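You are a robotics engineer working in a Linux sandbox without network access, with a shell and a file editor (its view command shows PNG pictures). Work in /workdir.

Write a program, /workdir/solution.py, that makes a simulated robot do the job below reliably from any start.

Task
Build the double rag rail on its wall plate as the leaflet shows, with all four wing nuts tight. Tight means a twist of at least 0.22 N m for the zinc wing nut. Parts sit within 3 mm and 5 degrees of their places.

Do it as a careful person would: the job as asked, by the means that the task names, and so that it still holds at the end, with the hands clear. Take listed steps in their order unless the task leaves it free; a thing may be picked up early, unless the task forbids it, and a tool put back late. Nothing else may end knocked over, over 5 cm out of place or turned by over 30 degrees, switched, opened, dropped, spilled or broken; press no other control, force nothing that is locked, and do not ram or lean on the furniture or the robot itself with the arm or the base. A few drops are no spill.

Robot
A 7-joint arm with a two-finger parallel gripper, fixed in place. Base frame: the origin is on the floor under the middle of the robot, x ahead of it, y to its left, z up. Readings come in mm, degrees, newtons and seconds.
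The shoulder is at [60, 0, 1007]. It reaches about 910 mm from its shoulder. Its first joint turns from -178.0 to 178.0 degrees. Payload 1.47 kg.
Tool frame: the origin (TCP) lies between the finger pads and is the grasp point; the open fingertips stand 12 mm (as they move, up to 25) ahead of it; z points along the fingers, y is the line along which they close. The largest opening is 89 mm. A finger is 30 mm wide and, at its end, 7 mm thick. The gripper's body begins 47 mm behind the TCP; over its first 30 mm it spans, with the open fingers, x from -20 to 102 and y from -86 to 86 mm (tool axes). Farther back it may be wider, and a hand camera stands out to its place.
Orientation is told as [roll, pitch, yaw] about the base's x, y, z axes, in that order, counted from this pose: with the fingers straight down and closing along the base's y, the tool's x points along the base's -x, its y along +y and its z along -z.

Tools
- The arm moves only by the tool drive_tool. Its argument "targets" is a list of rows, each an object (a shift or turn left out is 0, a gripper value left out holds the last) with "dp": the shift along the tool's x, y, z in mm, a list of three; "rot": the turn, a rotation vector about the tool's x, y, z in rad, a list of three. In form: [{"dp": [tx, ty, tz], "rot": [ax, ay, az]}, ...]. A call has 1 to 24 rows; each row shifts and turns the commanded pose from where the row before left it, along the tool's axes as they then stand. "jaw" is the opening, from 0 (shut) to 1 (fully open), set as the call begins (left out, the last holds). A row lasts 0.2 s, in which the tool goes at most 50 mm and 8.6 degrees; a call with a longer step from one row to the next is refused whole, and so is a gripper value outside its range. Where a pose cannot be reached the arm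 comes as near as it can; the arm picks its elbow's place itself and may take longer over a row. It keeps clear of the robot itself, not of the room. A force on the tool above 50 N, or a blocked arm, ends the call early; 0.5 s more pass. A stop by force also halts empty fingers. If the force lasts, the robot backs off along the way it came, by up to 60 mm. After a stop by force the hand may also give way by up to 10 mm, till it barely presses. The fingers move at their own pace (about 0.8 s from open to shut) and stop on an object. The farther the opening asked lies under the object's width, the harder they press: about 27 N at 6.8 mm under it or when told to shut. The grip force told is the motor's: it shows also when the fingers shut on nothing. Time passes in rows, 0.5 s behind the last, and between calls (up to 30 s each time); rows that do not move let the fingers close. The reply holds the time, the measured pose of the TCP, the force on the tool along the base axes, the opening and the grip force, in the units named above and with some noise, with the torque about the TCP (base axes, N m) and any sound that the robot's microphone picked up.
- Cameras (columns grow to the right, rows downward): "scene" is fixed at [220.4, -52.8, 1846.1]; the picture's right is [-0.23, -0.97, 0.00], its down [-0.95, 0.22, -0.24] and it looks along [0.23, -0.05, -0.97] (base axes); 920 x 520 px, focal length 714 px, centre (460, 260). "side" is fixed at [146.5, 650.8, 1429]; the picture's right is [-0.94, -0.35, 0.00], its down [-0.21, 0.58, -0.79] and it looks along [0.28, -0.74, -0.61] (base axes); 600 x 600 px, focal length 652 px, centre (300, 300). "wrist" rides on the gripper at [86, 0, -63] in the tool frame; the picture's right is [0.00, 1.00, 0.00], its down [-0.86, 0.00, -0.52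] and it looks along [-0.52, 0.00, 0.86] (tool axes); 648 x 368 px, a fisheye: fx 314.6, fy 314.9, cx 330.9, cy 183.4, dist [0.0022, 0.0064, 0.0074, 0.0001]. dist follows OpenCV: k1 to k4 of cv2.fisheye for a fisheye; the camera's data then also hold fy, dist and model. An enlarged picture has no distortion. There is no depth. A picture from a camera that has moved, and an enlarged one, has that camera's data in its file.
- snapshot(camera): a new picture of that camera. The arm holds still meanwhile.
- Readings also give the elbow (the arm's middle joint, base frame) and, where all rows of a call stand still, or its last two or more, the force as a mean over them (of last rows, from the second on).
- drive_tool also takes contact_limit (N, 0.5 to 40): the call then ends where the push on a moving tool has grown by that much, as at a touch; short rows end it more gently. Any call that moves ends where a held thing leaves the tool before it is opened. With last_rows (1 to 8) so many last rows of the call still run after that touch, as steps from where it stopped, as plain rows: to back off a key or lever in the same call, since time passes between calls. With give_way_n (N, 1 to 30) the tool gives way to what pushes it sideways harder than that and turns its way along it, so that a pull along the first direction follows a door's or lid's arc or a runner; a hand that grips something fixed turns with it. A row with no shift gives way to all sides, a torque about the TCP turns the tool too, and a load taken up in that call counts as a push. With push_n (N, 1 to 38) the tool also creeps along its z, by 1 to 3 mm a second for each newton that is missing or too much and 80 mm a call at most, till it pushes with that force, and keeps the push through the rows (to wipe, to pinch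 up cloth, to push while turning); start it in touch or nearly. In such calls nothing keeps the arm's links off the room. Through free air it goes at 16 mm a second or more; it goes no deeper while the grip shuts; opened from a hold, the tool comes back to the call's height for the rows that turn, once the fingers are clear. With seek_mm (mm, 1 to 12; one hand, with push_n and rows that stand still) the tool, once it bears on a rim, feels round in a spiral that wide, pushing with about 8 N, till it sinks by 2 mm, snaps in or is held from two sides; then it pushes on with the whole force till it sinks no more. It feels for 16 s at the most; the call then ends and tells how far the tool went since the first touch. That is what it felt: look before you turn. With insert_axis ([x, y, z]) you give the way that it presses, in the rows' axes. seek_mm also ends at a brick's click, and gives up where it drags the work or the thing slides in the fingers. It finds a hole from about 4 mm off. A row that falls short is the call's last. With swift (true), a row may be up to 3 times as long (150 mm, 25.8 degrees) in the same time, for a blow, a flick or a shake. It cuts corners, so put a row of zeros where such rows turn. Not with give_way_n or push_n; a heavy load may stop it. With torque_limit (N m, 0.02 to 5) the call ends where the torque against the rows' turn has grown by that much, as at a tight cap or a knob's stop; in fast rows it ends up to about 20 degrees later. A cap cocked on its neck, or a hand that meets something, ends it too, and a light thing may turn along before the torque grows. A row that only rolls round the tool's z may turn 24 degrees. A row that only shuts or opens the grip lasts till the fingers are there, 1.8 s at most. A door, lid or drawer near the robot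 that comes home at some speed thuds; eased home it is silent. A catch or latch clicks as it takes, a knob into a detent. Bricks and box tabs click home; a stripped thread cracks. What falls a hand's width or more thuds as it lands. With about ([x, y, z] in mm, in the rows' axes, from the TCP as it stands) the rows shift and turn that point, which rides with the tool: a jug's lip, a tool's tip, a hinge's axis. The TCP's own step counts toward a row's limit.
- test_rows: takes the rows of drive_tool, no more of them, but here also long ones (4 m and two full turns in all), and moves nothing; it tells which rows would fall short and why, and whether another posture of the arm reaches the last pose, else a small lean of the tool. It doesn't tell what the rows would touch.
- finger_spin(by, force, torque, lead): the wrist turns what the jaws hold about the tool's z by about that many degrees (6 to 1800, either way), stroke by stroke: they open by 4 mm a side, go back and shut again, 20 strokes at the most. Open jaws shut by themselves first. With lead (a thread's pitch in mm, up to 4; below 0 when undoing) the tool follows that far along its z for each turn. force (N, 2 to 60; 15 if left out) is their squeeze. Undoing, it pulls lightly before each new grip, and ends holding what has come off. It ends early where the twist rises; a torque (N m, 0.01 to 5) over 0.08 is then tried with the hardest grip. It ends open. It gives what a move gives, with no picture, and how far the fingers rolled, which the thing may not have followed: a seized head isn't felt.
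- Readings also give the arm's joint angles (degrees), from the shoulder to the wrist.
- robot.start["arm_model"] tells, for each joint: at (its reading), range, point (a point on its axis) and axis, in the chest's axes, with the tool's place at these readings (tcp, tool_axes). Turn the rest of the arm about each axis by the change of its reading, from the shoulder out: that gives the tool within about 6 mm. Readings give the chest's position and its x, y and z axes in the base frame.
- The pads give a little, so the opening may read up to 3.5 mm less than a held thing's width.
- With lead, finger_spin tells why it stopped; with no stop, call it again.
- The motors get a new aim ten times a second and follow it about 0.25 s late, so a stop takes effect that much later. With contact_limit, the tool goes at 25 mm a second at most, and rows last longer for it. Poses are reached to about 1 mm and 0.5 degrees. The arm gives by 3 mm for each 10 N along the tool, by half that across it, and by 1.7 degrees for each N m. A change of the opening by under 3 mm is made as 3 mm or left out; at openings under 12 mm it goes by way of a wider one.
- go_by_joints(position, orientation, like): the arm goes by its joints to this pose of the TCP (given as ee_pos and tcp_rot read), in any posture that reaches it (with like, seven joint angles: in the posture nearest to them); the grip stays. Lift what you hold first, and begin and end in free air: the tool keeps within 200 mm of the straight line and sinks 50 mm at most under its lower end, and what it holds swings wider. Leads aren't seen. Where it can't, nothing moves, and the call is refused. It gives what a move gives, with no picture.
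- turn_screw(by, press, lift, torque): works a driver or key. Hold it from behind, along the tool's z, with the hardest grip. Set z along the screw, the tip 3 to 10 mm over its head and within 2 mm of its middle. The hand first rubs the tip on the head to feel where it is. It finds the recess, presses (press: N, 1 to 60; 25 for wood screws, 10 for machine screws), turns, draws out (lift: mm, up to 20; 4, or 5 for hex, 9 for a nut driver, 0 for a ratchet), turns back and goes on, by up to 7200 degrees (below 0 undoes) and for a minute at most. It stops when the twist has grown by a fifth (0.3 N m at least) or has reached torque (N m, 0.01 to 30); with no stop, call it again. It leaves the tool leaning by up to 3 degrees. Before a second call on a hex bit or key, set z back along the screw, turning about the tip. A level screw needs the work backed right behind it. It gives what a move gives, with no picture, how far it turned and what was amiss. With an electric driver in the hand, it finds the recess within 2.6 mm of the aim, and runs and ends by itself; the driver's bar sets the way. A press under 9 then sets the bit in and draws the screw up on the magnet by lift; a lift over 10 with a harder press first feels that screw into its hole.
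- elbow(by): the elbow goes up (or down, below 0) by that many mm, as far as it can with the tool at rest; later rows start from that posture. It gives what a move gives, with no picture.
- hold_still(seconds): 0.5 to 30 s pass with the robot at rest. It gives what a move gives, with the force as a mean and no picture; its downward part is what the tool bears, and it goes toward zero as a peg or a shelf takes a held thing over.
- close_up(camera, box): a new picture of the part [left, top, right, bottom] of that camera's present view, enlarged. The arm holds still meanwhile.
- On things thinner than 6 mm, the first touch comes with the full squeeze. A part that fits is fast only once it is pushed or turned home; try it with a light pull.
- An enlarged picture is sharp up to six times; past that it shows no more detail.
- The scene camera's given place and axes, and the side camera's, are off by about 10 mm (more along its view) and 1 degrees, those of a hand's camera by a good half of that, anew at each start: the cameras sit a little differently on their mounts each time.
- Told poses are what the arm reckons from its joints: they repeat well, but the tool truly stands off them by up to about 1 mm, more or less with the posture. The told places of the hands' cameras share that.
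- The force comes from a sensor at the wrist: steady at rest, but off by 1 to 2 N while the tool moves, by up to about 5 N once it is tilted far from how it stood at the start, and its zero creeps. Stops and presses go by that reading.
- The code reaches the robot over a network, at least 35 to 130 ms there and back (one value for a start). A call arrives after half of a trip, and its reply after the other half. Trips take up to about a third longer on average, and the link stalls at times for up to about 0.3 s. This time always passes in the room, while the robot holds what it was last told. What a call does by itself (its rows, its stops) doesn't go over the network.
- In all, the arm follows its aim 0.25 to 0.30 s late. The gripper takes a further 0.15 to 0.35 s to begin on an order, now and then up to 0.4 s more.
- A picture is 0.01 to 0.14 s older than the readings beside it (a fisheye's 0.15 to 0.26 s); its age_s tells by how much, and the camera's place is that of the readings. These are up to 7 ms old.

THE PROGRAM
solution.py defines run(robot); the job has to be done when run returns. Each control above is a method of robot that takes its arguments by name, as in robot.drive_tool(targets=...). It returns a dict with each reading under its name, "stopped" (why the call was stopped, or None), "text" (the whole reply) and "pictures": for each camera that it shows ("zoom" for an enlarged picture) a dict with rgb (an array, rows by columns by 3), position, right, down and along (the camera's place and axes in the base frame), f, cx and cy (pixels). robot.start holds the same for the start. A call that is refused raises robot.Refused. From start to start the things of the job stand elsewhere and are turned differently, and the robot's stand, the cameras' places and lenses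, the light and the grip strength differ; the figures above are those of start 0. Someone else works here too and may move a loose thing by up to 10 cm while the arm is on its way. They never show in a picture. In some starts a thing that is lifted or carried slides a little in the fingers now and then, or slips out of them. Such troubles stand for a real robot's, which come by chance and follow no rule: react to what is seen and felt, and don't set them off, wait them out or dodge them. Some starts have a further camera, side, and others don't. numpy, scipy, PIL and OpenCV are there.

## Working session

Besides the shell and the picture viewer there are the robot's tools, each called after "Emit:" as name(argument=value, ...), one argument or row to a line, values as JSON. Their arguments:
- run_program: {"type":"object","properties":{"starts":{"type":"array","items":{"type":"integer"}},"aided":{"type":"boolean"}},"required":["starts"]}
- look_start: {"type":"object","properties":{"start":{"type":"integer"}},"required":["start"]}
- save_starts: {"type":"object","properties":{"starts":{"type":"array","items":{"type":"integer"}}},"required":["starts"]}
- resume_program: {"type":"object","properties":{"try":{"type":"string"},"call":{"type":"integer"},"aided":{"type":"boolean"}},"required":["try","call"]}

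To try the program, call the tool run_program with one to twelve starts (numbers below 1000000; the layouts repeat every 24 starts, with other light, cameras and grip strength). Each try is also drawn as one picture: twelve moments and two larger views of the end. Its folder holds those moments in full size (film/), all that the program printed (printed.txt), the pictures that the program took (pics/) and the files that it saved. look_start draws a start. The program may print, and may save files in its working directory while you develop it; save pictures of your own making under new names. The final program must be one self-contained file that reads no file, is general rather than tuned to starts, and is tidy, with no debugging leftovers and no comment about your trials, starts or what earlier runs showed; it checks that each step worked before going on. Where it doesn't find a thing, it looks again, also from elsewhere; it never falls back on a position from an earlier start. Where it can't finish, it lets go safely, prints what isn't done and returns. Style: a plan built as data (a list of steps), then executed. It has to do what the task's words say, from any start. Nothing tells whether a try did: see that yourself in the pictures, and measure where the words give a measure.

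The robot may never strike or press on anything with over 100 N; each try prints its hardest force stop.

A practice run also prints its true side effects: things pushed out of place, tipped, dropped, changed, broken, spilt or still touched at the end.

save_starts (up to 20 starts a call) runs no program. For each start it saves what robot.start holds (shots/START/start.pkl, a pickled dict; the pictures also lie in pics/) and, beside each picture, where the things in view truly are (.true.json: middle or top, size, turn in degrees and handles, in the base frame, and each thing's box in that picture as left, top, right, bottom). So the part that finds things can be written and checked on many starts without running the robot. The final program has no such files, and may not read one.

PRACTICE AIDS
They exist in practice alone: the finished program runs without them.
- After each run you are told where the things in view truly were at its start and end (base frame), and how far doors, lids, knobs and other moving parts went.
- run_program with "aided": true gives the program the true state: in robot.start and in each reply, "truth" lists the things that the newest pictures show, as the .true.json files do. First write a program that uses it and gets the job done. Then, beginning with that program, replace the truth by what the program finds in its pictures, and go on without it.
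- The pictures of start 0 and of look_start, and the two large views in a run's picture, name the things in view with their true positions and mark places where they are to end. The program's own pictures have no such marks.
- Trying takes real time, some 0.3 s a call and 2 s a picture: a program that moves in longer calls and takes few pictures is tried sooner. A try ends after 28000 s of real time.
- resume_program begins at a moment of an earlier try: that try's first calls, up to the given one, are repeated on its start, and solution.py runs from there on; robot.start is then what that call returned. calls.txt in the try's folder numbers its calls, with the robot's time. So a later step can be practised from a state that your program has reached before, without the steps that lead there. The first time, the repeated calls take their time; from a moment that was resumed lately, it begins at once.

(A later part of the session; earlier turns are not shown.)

```bash
cd /workdir/src; cat 10_math.py 20_shape.py 25_parts.py 30_fit.py
```

```text
import contextlib
import functools
import itertools
import math
from dataclasses import dataclass, field

import cv2
import numpy as np
from scipy.optimize import least_squares
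from scipy.spatial.transform import Rotation

# ---------------------------------------------------------------------------
# Vectors and poses (mm and degrees; a pose is a 4x4 matrix)
# ---------------------------------------------------------------------------

X, Y, Z = np.eye(3)
inv = np.linalg.inv
norm = np.linalg.norm


def unit(v):
    return v / np.maximum(norm(v, axis=-1, keepdims=True), 1e-12)


def wrap(angle):
    return (angle + 180.0) % 360.0 - 180.0


def heading(v):
    return math.degrees(math.atan2(v[1], v[0]))


def angle_between(a, b):
    return math.degrees(math.atan2(norm(np.cross(a, b)), np.dot(a, b)))


def pose(axes=None, place=None):
    T = np.eye(4)
    if axes is not None:
        T[:3, :3] = axes
    if place is not None:
        T[:3, 3] = place
    return T


def shift(v):
    return pose(place=v)


def turn(rotation_vector, about=None):
    """Rotation by a vector in degrees, round the origin or round a point."""
    T = pose(Rotation.from_rotvec(rotation_vector, degrees=True).as_matrix())
    return T if about is None else shift(about) @ T @ shift(-np.asarray(about))


def rotation_of(T):
    return Rotation.from_matrix(T[:3, :3]).as_rotvec(degrees=True)


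def frame(place, z, x):
    """Pose with that z axis and an x axis as near to x as can be."""
    z = unit(np.asarray(z, float))
    y = unit(np.cross(z, x))
    return pose(np.column_stack([np.cross(y, z), y, z]), place)


def apply(T, points):
    return np.asarray(points, float) @ T[:3, :3].T + T[:3, 3]


def bearing(angle):
    return turn(Z * angle)[:3, 0]


# ---------------------------------------------------------------------------
# Shapes: what a part's edges look like, and what it hides
# ---------------------------------------------------------------------------

def spokes(axis, count):
    t = np.arange(count) * 2 * math.pi / count
    u, v = frame(None, axis, X + Y + Z)[:3, :2].T
    return np.outer(np.cos(t), u) + np.outer(np.sin(t), v)


class Solid:
    """A convex body."""

    def __init__(self, corners, normals):
        self.corners, self.normals, self.offsets = corners, normals, (corners @ normals.T).max(0)


class Shape:
    """Samples along sharp edges, round rods (whose outline depends on the view) and convex solids."""

    def __init__(self, step):
        self.step = step
        self.points, self.tangents = np.zeros((0, 3)), np.zeros((0, 3))
        self.rods, self.solids = [], []

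    def add(self, points, tangents):
        self.points = np.vstack([self.points, points])
        self.tangents = np.vstack([self.tangents, np.broadcast_to(unit(tangents), points.shape)])

    def spread(self, a, b):
        n = max(1, round(norm(b - a) / self.step))
        return a + np.outer((np.arange(n) + 0.5) / n, b - a)

    def line(self, a, b):
        self.add(self.spread(a, b), b - a)

    def loop(self, outline):
        for i, corner in enumerate(outline):
            self.line(outline[i - 1], corner)

    def ring(self, centre, axis, radius):
        out = spokes(axis, max(16, round(3 * math.pi * radius / self.step)))
        self.add(centre + radius * out, np.cross(axis, out))

    def solid(self, outline, extent):
        """A convex outline drawn out along a vector."""
        sides = unit(np.cross(np.roll(outline, -1, 0) - outline, extent))
        sides *= np.sign(np.sum(sides * (outline - outline.mean(0)), 1))[:, None]
        normals = np.vstack([sides, unit(extent), -unit(extent)])
        self.solids.append(Solid(np.vstack([outline, outline + extent]), normals))

    def prism(self, outline, extent, creases=None):
        """The edges of an outline drawn out along a vector; creases lists its sharp corners."""
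        self.loop(outline)
        self.loop(outline + extent)
        for corner in outline if creases is None else outline[list(creases)]:
            self.line(corner, corner + extent)

    def box(self, low, high, edges=True):
        (x0, y0, z0), (x1, y1, z1) = low, high
        outline = np.array([[x0, y0, z0], [x1, y0, z0], [x1, y1, z0], [x0, y1, z0]], float)
        self.solid(outline, Z * (z1 - z0))
        if edges:
            self.prism(outline, Z * (z1 - z0))

    def rod(self, a, b, radius):
        self.rods.append((self.spread(a, b), unit(b - a), radius))
        self.solid(a + radius * spokes(b - a, 16), b - a)

    def edges_from(self, eye):
        """The edge samples and their tangents, as seen from a point in the shape's frame."""
        points, tangents = [self.points], [self.tangents]
        for spine, axis, radius in self.rods:
            across = eye - spine[0] - axis * np.dot(eye - spine[0], axis)
            k = min(radius / max(norm(across), 1e-6), 1.0)
            for side in (-1, 1):
                points.append(spine + radius * (k * unit(across)
                                                + side * math.sqrt(1 - k * k) * np.cross(axis, unit(across))))
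                tangents.append(np.broadcast_to(axis, spine.shape))
        return np.vstack(points), np.vstack(tangents)

    def skin(self):
        """Points on the sides of the solids."""
        def between(a, b):
            return np.linspace(a, b, 2 + int(np.max(norm(b - a, axis=-1)) / 2.5))

        sides = (between(*np.split(solid.corners, 2)) for solid in self.solids)
        return np.vstack([between(side, np.roll(side, 1, axis=1))[:-1].reshape(-1, 3) for side in sides])

    def solids_at(self, T):
        return [Solid(apply(T, solid.corners), solid.normals @ T[:3, :3].T) for solid in self.solids]


def hidden(points, solids, eye):
    """Which of the points lie in one of the solids, or behind it as seen from the eye."""
    result = np.zeros(len(points), bool)
    for solid in solids:
        rate = (eye - points) @ solid.normals.T
        at = (solid.offsets - 0.15 - points @ solid.normals.T) / np.where(np.abs(rate) < 1e-9, 1e-9, rate)
        result |= np.where(rate < 0, at, 0).max(1, initial=0) < np.where(rate >= 0, at, 1).min(1, initial=1)
    return result


def corners(size):
    return np.array(list(itertools.product((-0.5, 0.5), repeat=3))) * size


def box_distance(points, T, size):
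    """How far each point is from a box; below 0 within it."""
    out = np.abs((points - T[:3, 3]) @ T[:3, :3]) - np.divide(size, 2)
    return norm(np.maximum(out, 0), axis=1) + np.minimum(out.max(1), 0)


def box_points(low, high, step):
    """Points on the faces of a box."""
    axes = [np.linspace(a, b, 1 + math.ceil(abs(b - a) / step)) for a, b in zip(low, high)]
    grid = np.stack(np.meshgrid(*axes), -1).reshape(-1, 3)
    return grid[np.any(np.isclose(grid, low) | np.isclose(grid, high), axis=1)]


# ---------------------------------------------------------------------------
# The kit. A part's frame has its origin in the middle, x along it and z up as it is built in.
# ---------------------------------------------------------------------------

TABLE_Z = 740.0
BOARD_SIZE = np.array([750.0, 290.0, 9.0])
BOARD_Z = TABLE_Z + BOARD_SIZE[2]
BOARD_RESTS = ([((x, y, 2.5), (11, 5, 5)) for x in (-137, 137) for y in (-121, -99, -63, -41)]
               + [((x, -72.5, 4.5), (8, 90, 9)) for x in (-335, 335)])
PLATE_SIZE = np.array([310.0, 135.0, 18.0])
STUD_X, STUD_Y, STUD_TOP = 110.0, 43.0, 85.0
FOOT_TOP = 20.0
GROOVE_Y = 20.0
THREAD_PITCH = 1.25


def board_shape():
    """The board; its origin lies in the middle of its top."""
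    shape = Shape(8.0)
    low, high = BOARD_SIZE * [-0.5, -0.5, -1], BOARD_SIZE * [0.5, 0.5, 0]
    shape.box(low, high, edges=False)
    top = corners(BOARD_SIZE * [1, 1, 0])
    for a, b in ((0, 4), (2, 6), (0, 2), (2, 0), (4, 6), (6, 4)):    # the short ends count twice
        shape.line(top[a], top[b])
    return shape


def plate_shape():
    """The wall plate; its origin lies in the middle of its underside."""
    shape = Shape(3.0)
    shape.box(PLATE_SIZE * [-0.5, -0.5, 0], PLATE_SIZE * [0.5, 0.5, 1], edges=False)
    for x in (-STUD_X, STUD_X):
        shape.loop(corners((55, 115, 0))[[0, 2, 6, 4]] + [x, 0, FOOT_TOP])
        for side in (-1, 1):
            for rivet in (-21, 21):
                shape.ring(np.array([x + rivet, 30 * side, FOOT_TOP + 0.2]), Z, 3.5)
            stud = np.array([x, STUD_Y * side, 0])
            shape.rod(stud + Z * FOOT_TOP, stud + Z * (STUD_TOP - 1), 3.85)
            shape.ring(stud + Z * STUD_TOP, Z, 3.0)
    return shape


def block_shape(width, height, grooves=0):
    """A block with two holes; grooves is 1 for grooves on top, -1 for grooves beneath."""
    shape = Shape(2.5)
    w, h = width / 2, height / 2
    if grooves:
        t = np.radians(np.linspace(3.4, 176.6, 9))
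        outline = [[-56, -w, h], [-56, -w, -h], [56, -w, -h], [56, -w, h]]
        outline += [[x + 8.5 * math.cos(a), -w, 8 - 8.5 * math.sin(a)] for x in (GROOVE_Y, -GROOVE_Y) for a in t]
        shape.prism(np.array(outline) * [1, 1, grooves], Y * width, (0, 1, 2, 3, 4, 12, 13, 21))
        for x0, x1, top in ((-56, 56, -0.5), (-56, -28.5, h), (-11.5, 11.5, h), (28.5, 56, h)):
            shape.box((x0, -w, -h * grooves), (x1, w, top * grooves), edges=False)
    else:
        shape.box((-56, -w, -h), (56, w, h))
    for x, z in itertools.product((-STUD_Y, STUD_Y), (-h, h)):
        shape.ring(np.array([x, 0, z]), Z, 4.9)
    return shape


def bar_shape(ends=(-X, X)):
    """A bar is known by its black caps: the tube mirrors what is round it and shows no outline."""
    shape = Shape(1.5)
    shape.solid(X * -128.5 + 8.0 * spokes(X, 24), X * 257)
    for end in ends:
        shape.rod(end * 128.5, end * 143, 11.0)
        for at, radius in ((128.5, 11), (143, 11), (146, 8)):
            shape.ring(end * at, X, radius)
    return shape


def nut_shape():
    shape = Shape(1.3)
    shape.rod(Z * -9.55, Z * -0.45, 8.0)
    for z, radius in itertools.product((-9.55, -0.45), (4.2, 7.95)):
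        shape.ring(Z * z, Z, radius)
    wing = np.array([[x, -2.0, z] for x, z in ((7.4, -7.4), (13.8, -4.8), (18.6, 3.3), (18.4, 5.6), (17.2, 8.2),
                                               (15.9, 9.3), (11.7, 8.7), (10.6, 7.4), (7.3, 0.6))])
    for side in (-1, 1):
        shape.prism(wing * [side, 1, 1], Y * 4, creases=(1,))
        shape.solid(wing * [side, 1, 1], Y * 4)
    return shape


@dataclass(eq=False)
class Kind:
    name: str
    shape: Shape
    size: tuple
    colour: str
    level: float            # height of its middle over the plate's underside, once built in
    bite: float             # how far the fingertips should reach down the faces that they hold
    two_sided: bool = False  # may be built in either face up

    def skin(self):
        """Points on its surface."""
        return self.shape.skin()


BOARD = board_shape()
PLATE = plate_shape()
CAP = bar_shape([X])
CAP_X = 137.0
SPACER = Kind("spacer block", block_shape(26, 20), (112, 26, 20), "pale", 30.0, 13.0, True)
SADDLE = Kind("lower saddle", block_shape(26, 15, 1), (112, 26, 15), "black", 47.5, 11.5)
BAR = Kind("rail bar", bar_shape(), (292, 22, 22), "capped", 55.0, 9.0, True)
CLAMP = Kind("upper clamp", block_shape(26, 15, -1), (112, 26, 15), "green", 62.5, 7.0)
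STRAP = Kind("steel strap", block_shape(25.5, 4), (112, 26, 4), "pale", 72.0, 7.0, True)
NUT = Kind("wing nut", nut_shape(), (38, 16, 20), "small", 84.0, 7.0)
KIT = {CLAMP: 2, BAR: 2, SADDLE: 2, SPACER: 2, STRAP: 2, NUT: 4}


# ---------------------------------------------------------------------------
# Pictures, and fitting shapes to their edges
# ---------------------------------------------------------------------------

FINE = (3.0, 2.0, 1.4, 0.9, 0.6)    # how far (mm) a fit looks for edges, round by round


def camera_pose(picture):
    axes = np.column_stack([picture["right"], picture["down"], picture["along"]])
    return pose(Rotation.from_matrix(axes).as_matrix(), picture["position"])


class View:
    """A picture without distortion, with its camera's pose and the solids known to block the sight."""

    def __init__(self, picture, tool, mount, solids):
        self.tool, self.camera = tool, tool @ mount
        self.f, self.centre = picture["f"], np.array([picture["cx"], picture["cy"]]) - 0.5
        self.rgb = cv2.GaussianBlur(picture["rgb"].astype(np.float32), (0, 0), 0.7)
        self.tone = np.sqrt(self.rgb + 4.0)
        self.size = np.array(self.rgb.shape[1::-1])
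        self.solids = [solid for solid in solids if self.takes_in(solid.corners)]

    def takes_in(self, points):
        px = self.pixels(points)
        return np.all(px.max(0) > 0) and np.all(px.min(0) < self.size)

    def pixels(self, points):
        q = apply(inv(self.camera), points)
        return q[..., :2] / np.maximum(q[..., 2:], 1e-3) * self.f + self.centre

    def shows(self, points, margin=3):
        px = self.pixels(points)
        inside = np.all((px > margin) & (px < self.size - 1 - margin), axis=1)
        inside[inside] = ~hidden(points[inside], self.solids, self.camera[:3, 3])
        return inside

    def sample(self, image, px):
        px = px.astype(np.float32)
        return cv2.remap(image, px[..., 0], px[..., 1], cv2.INTER_LINEAR, borderMode=cv2.BORDER_REPLICATE)

    def visible_edges(self, shape, T):
        eye = apply(inv(T), self.camera[:3, 3])
        points, tangents = shape.edges_from(eye)
        world = apply(T, points)
        seen = ~hidden(points, shape.solids, eye) & self.shows(world)
        seen &= norm(np.cross(tangents, unit(eye - points)), axis=1) > 0.25
        return world[seen], tangents[seen] @ T[:3, :3].T

    def edge_maps(self):
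        """For eight directions, how near each pixel of a picture a third the size is to an edge across them."""
        small = cv2.resize(self.tone, None, fx=1 / 3, fy=1 / 3, interpolation=cv2.INTER_AREA)
        dx, dy = cv2.Sobel(small, -1, 1, 0, scale=0.25), cv2.Sobel(small, -1, 0, 1, scale=0.25)
        maps = np.array([norm(dx * math.cos(a) + dy * math.sin(a), axis=2) for a in np.arange(8) * math.pi / 8])
        strongest = maps.max(0) + 1e-6
        ridge = np.maximum(strongest - 0.6 * cv2.blur(strongest, (7, 7)) - 0.1, 0)
        maps = (maps / strongest) ** 8 * ridge / (ridge + 0.3)
        return np.array([cv2.GaussianBlur(cv2.dilate(m, np.ones((3, 3))), (0, 0), 1.0) for m in maps])

    def slide(self, shape, T, radius):
        """Slides the shape across the picture by up to radius mm to where its edges match best.

        Returns the match (0 to 1) and the new pose.
        """
        points, tangents = self.visible_edges(shape, T)
        if len(points) < 20:
            return 0.0, T
        px = self.pixels(points)
        along = self.pixels(points + 0.1 * tangents) - px
        direction = np.round(np.arctan2(-along[:, 0], along[:, 1]) * 8 / math.pi).astype(int) % 8
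        cell = 3 * apply(inv(self.camera), points)[:, 2].mean() / self.f
        steps = np.arange(-int(radius / cell / 2), int(radius / cell / 2) + 1) * 2
        columns, rows = (np.clip(np.round((px[:, i, None] - 1) / 3).astype(int) + steps, 0,
                                 self.edge_maps.shape[2 - i] - 1) for i in (0, 1))
        match = self.edge_maps[direction[:, None, None], rows[:, :, None], columns[:, None, :]].mean(0)
        row, column = np.unravel_index(match.argmax(), match.shape)
        way = self.camera[:3, :2] @ steps[[column, row]] * cell
        return float(match.max()), shift(way) @ T

    def find_edges(self, points, tangents, reach):
        """Looks across each edge sample for steps in the picture, up to reach mm to either side.

        Returns the steps' offsets (pixels) and strengths (0 to 1), and how each sample's own
        offset grows as it moves in the base frame.
        """
        px = self.pixels(points)
        along = unit(self.pixels(points + 0.1 * tangents) - px)
        across = along[:, ::-1] * [1, -1]
        gain = np.column_stack([np.sum((self.pixels(points + 0.1 * a) - px) * across, 1) * 10 for a in (X, Y, Z)])
        half = int(reach * np.median(norm(gain, axis=1))) + 4
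        steps = np.arange(-half, half + 1)
        track = px[:, None] + steps[None, :, None] * across[:, None]
        profile = sum(self.sample(self.tone, track + k * along[:, None]) for k in (-3, -1.5, 0, 1.5, 3)) / 5
        slope = norm(profile[:, 2:] - profile[:, :-2], axis=2)
        left, mid, right = slope[:, :-2], slope[:, 1:-1], slope[:, 2:]
        peaks = np.where((mid >= left) & (mid > right), mid, 0)
        offsets = steps[2:-2] + 0.5 * (left - right) / np.minimum(left - 2 * mid + right, -1e-6)
        best = np.argsort(-peaks, axis=1)[:, :5]
        peaks, offsets = np.take_along_axis(peaks, best, 1), np.take_along_axis(offsets, best, 1)
        floor = 2.0 * np.percentile(slope, 30) + 0.05
        excess = np.maximum(peaks - floor, 0)
        return np.where(peaks > 0, offsets, 0), excess / (excess + 0.25), gain


def settle_on_edges(jacobian, offsets, strengths, spread, prior, pull):
    """The small motion that lays edge samples on the steps found, by annealed soft matching."""
    motion = np.zeros(jacobian.shape[1])
    for sigma in np.geomspace(max(spread, 1.0), max(spread / 4, 0.8), 8):
        miss = offsets - (jacobian @ motion)[:, None]
        weight = strengths * np.exp(-0.5 * (miss / sigma) ** 2)
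        weight /= weight.sum(1, keepdims=True) + 0.15
        total = weight.sum(1)
        motion = np.linalg.solve(jacobian.T @ (jacobian * total[:, None]) / sigma ** 2 + prior,
                                 jacobian.T @ (weight * offsets).sum(1) / sigma ** 2 + prior @ pull)
    miss = offsets - (jacobian @ motion)[:, None]
    return motion, float(np.mean((strengths * np.exp(-0.5 * (miss / 1.2) ** 2)).max(1)))


def motion_jacobian(points, gain, pivot):
    return np.hstack([gain, np.cross(points - pivot, gain) * math.pi / 180])


def moved(T, motion):
    return shift(motion[:3]) @ turn(motion[3:6], T[:3, 3]) @ T


def fit(shape, guess, views, reaches=FINE, slack=(20, 20, 20, 20, 20, 20)):
    """The pose near guess at which the shape's edges lie on the pictures' edges, and a score of 0 to 1.

    slack tells how far the pose may stray: mm along, then degrees about, the base's x, y and z.
    """
    T, score = guess, 0.0
    prior = np.diag(8.0 / np.square(slack))
    for reach in reaches:
        found = []
        for view in views:
            points, tangents = view.visible_edges(shape, T)
            if len(points) >= 10:
                offsets, strengths, gain = view.find_edges(points, tangents, reach)
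                found.append((motion_jacobian(points, gain, T[:3, 3]), offsets, strengths))
        if not found:
            return T, 0.0
        jacobian, offsets, strengths = (np.vstack(part) for part in zip(*found))
        spread = 0.5 * reach * np.median(norm(jacobian[:, :3], axis=1))
        back = np.concatenate([guess[:3, 3] - T[:3, 3], rotation_of(guess @ inv(T))])
        motion, score = settle_on_edges(jacobian, offsets, strengths, spread, prior, back)
        T = moved(T, motion)
    return T, score


def sighted(shape, T, views, radius):
    """Slides the shape across each view; returns the mean match and the pose where the lines of sight meet."""
    matrix, vector, total = 1e-3 * np.eye(3), 1e-3 * T[:3, 3], 0.0
    for view in views:
        match, slid = view.slide(shape, T, radius)
        sight = unit(slid[:3, 3] - view.camera[:3, 3])
        across = np.eye(3) - np.outer(sight, sight)
        matrix, vector, total = matrix + match * across, vector + match * across @ slid[:3, 3], total + match
    return total / len(views), pose(T[:3, :3], np.linalg.solve(matrix, vector))


def search(shape, guesses, views, radius, keep=4, reaches=FINE, **options):
    """The best fit, as (pose, score), from the likeliest of the guesses, which may be radius mm off."""
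    slid = sorted((sighted(shape, T, views, radius) for T in guesses), key=lambda found: -found[0])
    return max((fit(shape, T, views, reaches, **options) for _, T in slid[:keep]), key=lambda found: found[1])


def along_sight(T, view, offsets):
    """The pose moved away from the camera by each of the offsets."""
    return [shift(view.camera[:3, 2] * offset) @ T for offset in offsets]
```

```bash
cd /workdir/src; cat 40_arm.py 45_eye.py 50_map.py
```

```text
# ---------------------------------------------------------------------------
# The hand and the arm
# ---------------------------------------------------------------------------

FULL_OPENING = 88.8
FINGERS_DOWN = turn(X * 180)
WRIST = Z * -247.0      # in the tool's frame


def tip_reach(opening):
    """How far the fingertips stand ahead of the TCP; the fingers swing on links of 55 mm."""
    return math.sqrt(55.0 ** 2 - (opening / 2 - 8.9) ** 2) - 30.0


def hand_boxes(opening):
    """The hand as boxes in the tool's frame: (low corner, high corner, room to keep round it)."""
    gap, tip = opening / 2, tip_reach(opening)
    knuckle = 52 + 34 * (opening / FULL_OPENING) ** 0.7
    finger = [((-15, gap, tip - 40), (15, gap + 7, tip), 1.0),
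              ((-8, gap + 7, tip - 41), (8, gap + 14, tip - 7.8), 1.0),
              ((-14, gap + 2, -47), (14, gap + 17, tip - 41), 2.0),
              ((-10, gap + 17, -47), (10, gap + 28, tip - 46), 2.0),
              ((-10, gap + 28, -77), (10, knuckle, tip - 56), 3.0)]
    twin = [((a[0], -b[1], a[2]), (b[0], -a[1], b[2]), room) for a, b, room in finger]
    return finger + twin + [((-24, -52, -77), (24, 52, -46), 4.0),      # the body
                            ((66, -22, -92), (108, 22, -47), 5.0),      # the camera
                            ((-61, -18, -138), (-38, 18, -95), 5.0),    # the box on its back
                            ((-38, -55, -150), (70, 55, -77), 5.0),
                            ((-50, -50, -290), (50, 50, -150), 15.0)]


@functools.lru_cache(maxsize=None)
def hand_points(opening):
    """Points on the hand, each with the room to keep round it."""
    clouds = [(box_points(low, high, 4 + 1.5 * room), room) for low, high, room in hand_boxes(opening)]
    return np.vstack([c for c, _ in clouds]), np.concatenate([np.full(len(c), room) for c, room in clouds])


def hand_shape(opening):
    """What of the hand can stand in its own camera's way."""
    shape = Shape(1.0)
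    for low, high, _ in hand_boxes(opening)[:-4]:
        shape.box(np.subtract(low, [1, 0, 1]), np.add(high, [1, 0, 1]), edges=False)
    return shape


def upright_tool(place, camera_heading):
    return shift(place) @ turn(Z * camera_heading) @ FINGERS_DOWN


def straight(start, goal, step, degrees=8.0):
    """Poses along a straight line, the start left out."""
    way, spin = goal[:3, 3] - start[:3, 3], rotation_of(goal @ inv(start))
    n = max(1, math.ceil(norm(way) / step), math.ceil(norm(spin) / degrees))
    return [moved(start, np.concatenate([way, spin]) * (i + 1) / n) for i in range(n)]


class Setback(Exception):
    """Something did not work; a new look and a new try may mend it."""


class Arm:
    """Moves the tool through poses in the base frame and keeps the last readings."""

    def __init__(self, robot):
        self.robot = robot
        self.shoulder = np.add(robot.start["chest position"], robot.start["arm_model"]["point"][0])
        self.note(robot.start)
        self.aim = self.pose
        self.resting = True

    def note(self, reply):
        self.reply = reply
        axes = Rotation.from_euler("xyz", reply["tcp_rot"], degrees=True).as_matrix() @ np.diag([-1.0, 1.0, -1.0])
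        self.pose = pose(axes, reply["ee_pos"])
        self.opening = reply["gripper_width"]
        return reply

    def rows(self, poses):
        steps = (inv(a) @ b for a, b in zip([self.aim] + poses, poses))
        return [{"dp": s[:3, 3].tolist(), "rot": np.radians(rotation_of(s)).tolist()} for s in steps]

    def drive(self, poses, **options):
        """Runs through the poses; tells whether it got to the last without being stopped."""
        self.resting = False
        for first in range(0, len(poses), 24):
            chunk = poses[first:first + 24]
            reply = self.note(self.robot.drive_tool(targets=self.rows(chunk), **options))
            if reply["stopped"] or "out of reach" in reply["text"]:
                self.aim = self.pose
                return False
            self.aim = chunk[-1]
        return True

    def line(self, goal, step=30.0, **options):
        return self.drive(straight(self.aim, goal, step), **options)

    def rest(self):
        if not self.resting:
            self.note(self.robot.hold_still(seconds=0.5))
            self.resting = True

    def reckon(self):
        """In free air: corrects the pose that the arm is thought to aim at by the readings."""
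        off = np.concatenate([self.pose[:3, 3] - self.aim[:3, 3], rotation_of(self.pose @ inv(self.aim))])
        self.aim = moved(self.aim, off if norm(off[:3]) > 1.5 else 0.6 * off)

    def trim(self, goal, within=0.65):
        """In free air: goes to the goal and takes out what the tool stands off it."""
        for _ in range(5):
            self.line(goal)
            self.rest()
            off = inv(goal) @ self.pose
            if np.abs(off[:3, 3]).max() <= within and np.abs(rotation_of(off)).max() <= 0.45:
                return
            self.reckon()
        if norm(off[:3, 3]) > 2:
            raise Setback("the arm does not get to its place")

    def raise_elbow(self):
        """The elbow drifts sideways and down over many moves; this brings it back up."""
        across = unit(np.cross(Z, apply(self.pose, WRIST) - self.shoulder))
        if abs(np.dot(self.reply["elbow"] - self.shoulder, across)) > 110:
            self.note(self.robot.elbow(by=300))

    @property
    def twisted(self):
        """Whether the shoulder or the wrist has turned over, which costs the arm much of its range."""
        joints = self.reply["joint angles"]
        return abs(wrap(joints[0] - heading(apply(self.pose, WRIST) - self.shoulder))) > 80 or abs(joints[4]) > 125

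    def untwist(self):
        """In wide free air: brings the joints back to their plain posture."""
        polar = self.polar(self.pose)
        with contextlib.suppress(self.robot.Refused):
            self.note(self.robot.go_by_joints(position=self.reply["ee_pos"], orientation=self.reply["tcp_rot"],
                                              like=[polar[1], 0, 0, 100, 0, 80, -polar[5]]))
        self.aim, self.resting = self.pose, False

    def jaws(self, opening):
        self.drive([self.aim], jaw=float(np.clip(opening / FULL_OPENING, 0, 1)))

    def reaches(self, poses):
        """Whether the arm can follow these poses from where it stands."""
        if len(poses) > 24:
            poses = [poses[i] for i in np.linspace(0, len(poses) - 1, 24).round().astype(int)]
        return "fall short" not in self.robot.test_rows(targets=self.rows(poses))["text"]

    def polar(self, T):
        """A pose as reach, bearing, height, lean (two parts) and the camera's heading from straight out."""
        out = T[:3, 3] - self.shoulder
        local = turn(Z * -heading(out)) @ T
        lean = unit(np.cross(-Z, local[:3, 2])) * angle_between(-Z, local[:3, 2])
        return np.array([norm(out[:2]), heading(out), T[2, 3], *lean[:2], heading((turn(-lean) @ local)[:3, 0])])

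    def from_polar(self, polar):
        reach, angle, height, lean_x, lean_y, spin = polar
        place = self.shoulder * [1, 1, 0] + bearing(angle) * reach + Z * height
        return shift(place) @ turn(Z * angle) @ turn([lean_x, lean_y, 0]) @ turn(Z * spin) @ FINGERS_DOWN

    def swing(self, start, goal):
        """Poses round the shoulder from start to goal, which keep the wrist's roll within its range."""
        a, b = self.polar(start), self.polar(goal)
        roll = self.reply["joint angles"][6]
        a[5] = wrap(a[5] + roll) - roll
        for n in itertools.count(1):
            poses = [self.from_polar(a + (b - a) * i / n) for i in range(n + 1)]
            if all(len(straight(p, q, 40.0)) == 1 for p, q in zip(poses, poses[1:])):
                return poses[1:]

    def span(self, T):
        """How far the arm has to stretch from its shoulder for a pose."""
        wrist = apply(T, WRIST) - self.shoulder
        along = np.dot(wrist, T[:3, 2])
        return math.hypot(along, math.sqrt(max(wrist @ wrist - along ** 2, 0)) - 76)

    def strain(self, T):
        """0 for a pose that suits the arm, 1 or more for one that it will hardly reach."""
        span, (*_, inward, spin) = self.span(T), self.polar(T)
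        return max(0.0, (span - 600) / 45, (190 - span) / 50, (abs(spin) - 125) / 42, (-inward - 30) / 10)


# ---------------------------------------------------------------------------
# The camera on the hand
# ---------------------------------------------------------------------------

class Eye:
    """Takes enlarged wrist pictures, and knows where the camera sits on the tool."""

    def __init__(self, arm):
        self.arm = arm
        self.lens = arm.robot.start["pictures"]["wrist"]
        self.told_mount = self.mount = inv(arm.pose) @ camera_pose(self.lens)

    def fisheye_pixel(self, slope):
        t = math.atan(norm(slope))
        bent = t * (1 + sum(k * t ** (2 * i + 2) for i, k in enumerate(self.lens["dist"])))
        return [self.lens["cx"], self.lens["cy"]] + unit(slope) * bent * [self.lens["f"], self.lens["fy"]]

    def look(self, points, pad, solids=()):
        """A view that takes in the points and pad mm round them."""
        self.arm.rest()
        tool = self.arm.pose
        q = apply(inv(tool @ self.mount), np.atleast_2d(points))
        depth = np.maximum(q[:, 2:], 30.0)
        low, high = ((q[:, :2] - pad) / depth).min(0), ((q[:, :2] + pad) / depth).max(0)
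        middle, half = (low + high) / 2, np.array([max(*(high - low) / 2, 0.17), 0])
        height, width = self.lens["rgb"].shape[:2]
        left = int(np.clip(self.fisheye_pixel(middle - half)[0], 0, width - 60))
        right = int(np.clip(self.fisheye_pixel(middle + half)[0], left + 60, width))
        row = int(np.clip(self.fisheye_pixel(middle)[1], 4, height - 4))
        picture = self.arm.robot.close_up(camera="wrist", box=[left, row - 4, right, row + 4])["pictures"]["zoom"]
        return View(picture, tool, self.mount, [*hand_shape(self.arm.opening).solids_at(tool), *solids])

    def station(self, point, distance, camera_heading, lean=(0, 0, 0)):
        """The tool's pose from which the camera has the point straight ahead."""
        T = turn(lean) @ upright_tool(None, camera_heading)
        return shift(point - apply(T @ self.mount, Z * distance)) @ T

    def overhead(self, point, distance, camera_heading):
        """The station from which the camera looks straight down."""
        lean = np.cross(bearing(camera_heading), Z) * angle_between(self.mount[:3, 2], Z)
        return self.station(point, distance, camera_heading, lean)

    def calibrate(self, sightings, marks):
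        """Sets the camera's mount so that all sightings of one thing at rest agree.

        A sighting is (the tool's pose, the thing's pose in the camera's frame), and marks are points
        of the thing. Returns the thing's pose and how far each sighting is off it.
        """
        first = sightings[0][0] @ self.mount @ sightings[0][1]

        def misses(x):
            mount, places = moved(self.told_mount, x[:6]), apply(moved(first, x[6:]), marks)
            return np.array([apply(tool @ mount @ seen, marks) - places for tool, seen in sightings])

        def residuals(x):
            return np.concatenate([misses(x).ravel(), x[:6] / [10, 10, 10, 1.5, 1.5, 1.5]])

        x = least_squares(residuals, np.zeros(12), loss="soft_l1", f_scale=0.5).x
        self.mount = moved(self.told_mount, x[:6])
        return moved(first, x[6:]), norm(misses(x), axis=2).mean(1)


# ---------------------------------------------------------------------------
# Finding things on a map of the table, seen from above
# ---------------------------------------------------------------------------

class Chart:
    """A grid of square cells laid level in the base frame, with its middle at the origin of a pose."""

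    def __init__(self, T, size, cell):
        self.T, self.cell = T, cell
        self.shape = (round(size[1] / cell), round(size[0] / cell))
        self.middle = (np.array(self.shape[::-1]) - 1) / 2
        self.points = self.place(np.stack(np.indices(self.shape)[::-1], -1))

    def place(self, px):
        flat = (np.asarray(px) - self.middle) * self.cell
        return apply(self.T, np.concatenate([flat, np.zeros_like(flat[..., :1])], -1))

    def pixels(self, points):
        return apply(inv(self.T), points)[..., :2] / self.cell + self.middle

    def paint(self, image, points, value, grow=0.0):
        """Fills the outline of the points, grown by so many mm."""
        hull = cv2.convexHull(self.pixels(points).round().astype(np.int32))
        cv2.fillConvexPoly(image, hull, value)
        if grow:
            cv2.polylines(image, [hull], True, value, max(1, round(2 * grow / self.cell)))

    def matches(self, layers, rate, angles, apart, count, border=cv2.BORDER_CONSTANT):
        """The best places for a pattern, as (score, pose).

        rate(mean) gives the pattern's score everywhere; mean(layer, x, y, length, width) is that
        layer's mean over a rectangle in the pattern's own frame.
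        """
        side = int(math.hypot(*self.shape))
        best, best_angle = np.full(self.shape, -1e9, np.float32), np.zeros(self.shape)
        for angle in angles:
            warp = cv2.getRotationMatrix2D(tuple(self.middle), angle, 1.0)
            warp[:, 2] += side / 2 - self.middle
            turned = [cv2.warpAffine(layer, warp, (side, side), borderMode=border) for layer in layers]

            def mean(layer, x, y, length, width):
                box = cv2.blur(turned[layer], tuple(round(n / self.cell) // 2 * 2 + 1 for n in (length, width)))
                return np.roll(box, (-round(y / self.cell), -round(x / self.cell)), (0, 1))

            score = cv2.warpAffine(rate(mean), warp, self.shape[::-1], flags=cv2.WARP_INVERSE_MAP | cv2.INTER_LINEAR)
            best_angle[score > best] = angle
            best = np.maximum(best, score)
        found = []
        for _ in range(count):
            row, column = np.unravel_index(best.argmax(), self.shape)
            T = shift(self.place([column, row])) @ turn(Z * (heading(self.T[:3, 0]) + best_angle[row, column]))
            found.append((float(best[row, column]), T))
            self.paint(best, apply(T, corners(apart)), -1e9)
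        return found


def contrast(mean, layer, length, width, band):
    """How much more of a layer lies in a rectangle than in a band round it."""
    inner, outer = length * width, (length + 2 * band) * (width + 2 * band)
    inside = mean(layer, 0, 0, length, width)
    return inside - (mean(layer, 0, 0, length + 2 * band, width + 2 * band) * outer - inside * inner) / (outer - inner)


def hues(rgb):
    """Colours as green over red, blue over green, and brightness, all in logarithms."""
    red, green, blue = np.moveaxis(np.log(rgb + 3.0), -1, 0)
    return np.stack([green - red, blue - green, green], -1)


def likeness(hue, model, tolerance):
    return np.exp(-0.5 * np.sum(((hue - model) / tolerance) ** 2, -1)).astype(np.float32)


TABLE_HUE = np.array([-0.12, 0.0, -0.37])     # measured from the board's, as are all hues below
WOOD_TOLERANCE = np.array([0.045, 0.08, 0.4])


def find_board(view, around):
    """The likeliest pose of the board before a point: a light patch of its size in the darker table top."""
    chart = Chart(shift([around[0] + 350, around[1], BOARD_Z]), (1200, 1800), 8.0)
    hue = hues(view.sample(cv2.blur(view.rgb, (5, 5)), view.pixels(chart.points)))
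    seen = view.shows(chart.points.reshape(-1, 3)).reshape(chart.shape)
    cv2.setRNGSeed(0)
    _, _, shades = cv2.kmeans((hue[seen] / WOOD_TOLERANCE).astype(np.float32), 20, None,
                              (cv2.TERM_CRITERIA_MAX_ITER, 20, 0), 2, cv2.KMEANS_PP_CENTERS)
    length, width = BOARD_SIZE[:2]

    def rate(mean):
        light = np.maximum(contrast(mean, 0, length, width, 16) + contrast(mean, 0, length, width, 48), 0)
        dark = np.maximum(-contrast(mean, 1, length, width, 16) - contrast(mean, 1, length, width, 48), 0)
        return np.sqrt(light * dark) + light / 4

    found = []
    for shade in shades * WOOD_TOLERANCE:
        layers = [likeness(hue, shade + offset, WOOD_TOLERANCE) * seen for offset in (0, TABLE_HUE)]
        found += chart.matches(layers, rate, np.arange(0, 180, 3.0), (0, 0, 0), 1)
    return max(found, key=lambda match: match[0])


def mosaic(chart, views):
    """The chart's colours, each cell from the view that looks most steeply on it, and which cells are seen."""
    points = chart.points.reshape(-1, 3)
    steepness = np.array([unit(view.camera[:3, 3] - points)[:, 2] * view.shows(points) for view in views])
    colours = np.array([view.sample(view.rgb, view.pixels(chart.points)).reshape(-1, 3) for view in views])
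    rgb = colours[steepness.argmax(0), np.arange(len(points))]
    return rgb.reshape(*chart.shape, 3), steepness.max(0).reshape(chart.shape) > 0


def ramp(values, low, high):
    return np.clip((values - low) / (high - low), 0, 1).astype(np.float32)


def disc(diameter):
    return cv2.getStructuringElement(cv2.MORPH_ELLIPSE, (round(diameter) // 2 * 2 + 1,) * 2)


class Survey:
    """The board and the table round it, sorted by colour."""

    def __init__(self, views, board):
        self.chart = chart = Chart(board @ shift([0, 30, 5]), (1200, 560), 1.5)
        rgb, seen = mosaic(chart, views)
        local = apply(inv(board), chart.points)[..., :2]
        beyond = (np.abs(local) - BOARD_SIZE[:2] / 2).max(-1)
        hue = hues(rgb)
        hue -= np.median(hue[seen & (beyond < -10)], 0)
        tint = (hue[..., 0] - TABLE_HUE[0] * (beyond > 3)).astype(np.float32)
        self.green = ramp(hue[..., 0], 0.28, 0.4)
        self.dark = ramp(hue[..., 2], -0.15, -0.55)
        self.cloth = (hue[..., 1] < -0.4) & (hue[..., 0] < 0.15) & seen
        self.bulky = self.big_patches(((tint > 0.15) | self.cloth | ~seen) & (local[..., 1] > 0) & (beyond > 8))
        self.bulky &= local[..., 1] > BOARD_SIZE[1] / 2
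        self.steel = ramp(tint, 0.04, 0.1) * (1 - self.green)
        self.table_edge = self.near_edge(1 - ramp(tint, 0.05, 0.12))
        free = seen & (cv2.dilate(self.bulky, disc(7)) == 0) & (np.abs(local[..., 0]) < 540)
        free &= apply(inv(self.table_edge), chart.points)[..., 1] > 1
        sheen = cv2.morphologyEx(cv2.blur(tint * free, (5, 5)), cv2.MORPH_OPEN, disc(41))
        self.grey = ramp(tint - np.maximum(cv2.blur(sheen, (9, 9)), 0), 0.04, 0.1) * (1 - self.green) * free
        self.green *= free
        steps = cv2.morphologyEx(hue[..., 2].astype(np.float32), cv2.MORPH_GRADIENT, disc(3))
        self.busy = ramp(steps, 0.12, 0.35) * free * np.where(np.abs(beyond) < 4, 0.4, 1).astype(np.float32)

    @staticmethod
    def big_patches(mask):
        """The parts of a mask that are wider than any part of the kit, with their small holes filled."""
        _, labels, stats, _ = cv2.connectedComponentsWithStats((~mask).astype(np.uint8), connectivity=4)
        filled = (mask | (stats[labels, cv2.CC_STAT_AREA] < 9000)).astype(np.uint8)
        return cv2.dilate(cv2.morphologyEx(filled, cv2.MORPH_OPEN, disc(36)), disc(11)) & filled

    def near_edge(self, wood):
        def rate(mean):
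            return mean(0, 0, 12, 900, 21) - mean(0, 0, -12, 900, 21)

        local = apply(inv(self.chart.T), self.chart.points)
        wood[(local[..., 1] > -150) | (np.abs(local[..., 0]) > 450)] = 1
        return self.chart.matches([wood], rate, np.arange(-6, 6.1, 0.5), (0, 0, 0), 1, cv2.BORDER_REPLICATE)[0][1]

    def clutter(self):
        """The height to keep above: big things behind the board are taken to rise steeply from their rims."""
        cloth = cv2.dilate(self.cloth.astype(np.uint8), disc(9)) > 0
        rise = [np.minimum(2.2 * self.chart.cell * cv2.distanceTransform(mask, cv2.DIST_L2, 5), top)
                for mask, top in ((self.bulky, 80), (self.bulky & ~cloth, 270))]
        return TABLE_Z + np.maximum(*rise)

    def plate(self):
        def rate(mean):
            feet = [mean(0, x, 0, 50, 110) for x in (-STUD_X, STUD_X)]
            return np.minimum(*feet) - mean(0, 0, 0, 150, 110) + contrast(mean, 1, *PLATE_SIZE[:2], 10)

        _, T = self.chart.matches([self.steel, self.dark], rate, np.arange(0, 180, 2.0), (0, 0, 0), 1)[0]
        return shift(Z * (BOARD_Z - T[2, 3])) @ T

    def strike(self, points, views):
        """Leaves a thing that is accounted for out of all further searches."""
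        eye = min((view.camera[:3, 3] for view in views), key=lambda place: norm(place - points.mean(0)))
        cast = eye + (points - eye) * ((self.chart.T[2, 3] - eye[2]) / (points[:, 2:] - eye[2]))
        for layer in (self.green, self.grey, self.busy):
            self.chart.paint(layer, np.vstack([points, cast]), 0.0, 2.5)

    def spots(self, colour, count):
        """Where things of this colour seem to lie, as level poses."""
        def block(mean):
            return contrast(mean, 0, 112, 24, 9)

        def bar(mean):
            caps = np.minimum(mean(1, -CAP_X, 0, 12, 14), mean(1, CAP_X, 0, 12, 14))
            return contrast(mean, 0, 290, 9, 12) * (0.5 + 0.5 * caps)

        def small(mean):
            grey, busy = (np.maximum(contrast(mean, layer, 36, 21, 8), 0) for layer in (0, 1))
            return np.sqrt(grey * busy)

        layers, rate, step, apart, least = {
            "green": ([self.green], block, 5, (150, 36, 0), 0.3),
            "black": ([self.grey * self.dark], block, 5, (150, 36, 0), 0.3),
            "pale": ([self.grey * (1 - self.dark)], block, 5, (150, 36, 0), 0.3),
            "capped": ([self.grey, self.dark], bar, 1.5, (400, 30, 0), 0.25),
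            "small": ([self.grey, self.busy], small, 30, (56, 40, 0), 0.12)}[colour]
        return [T for score, T in self.chart.matches(layers, rate, np.arange(0, 180, step), apart, count)
                if score > least]
```

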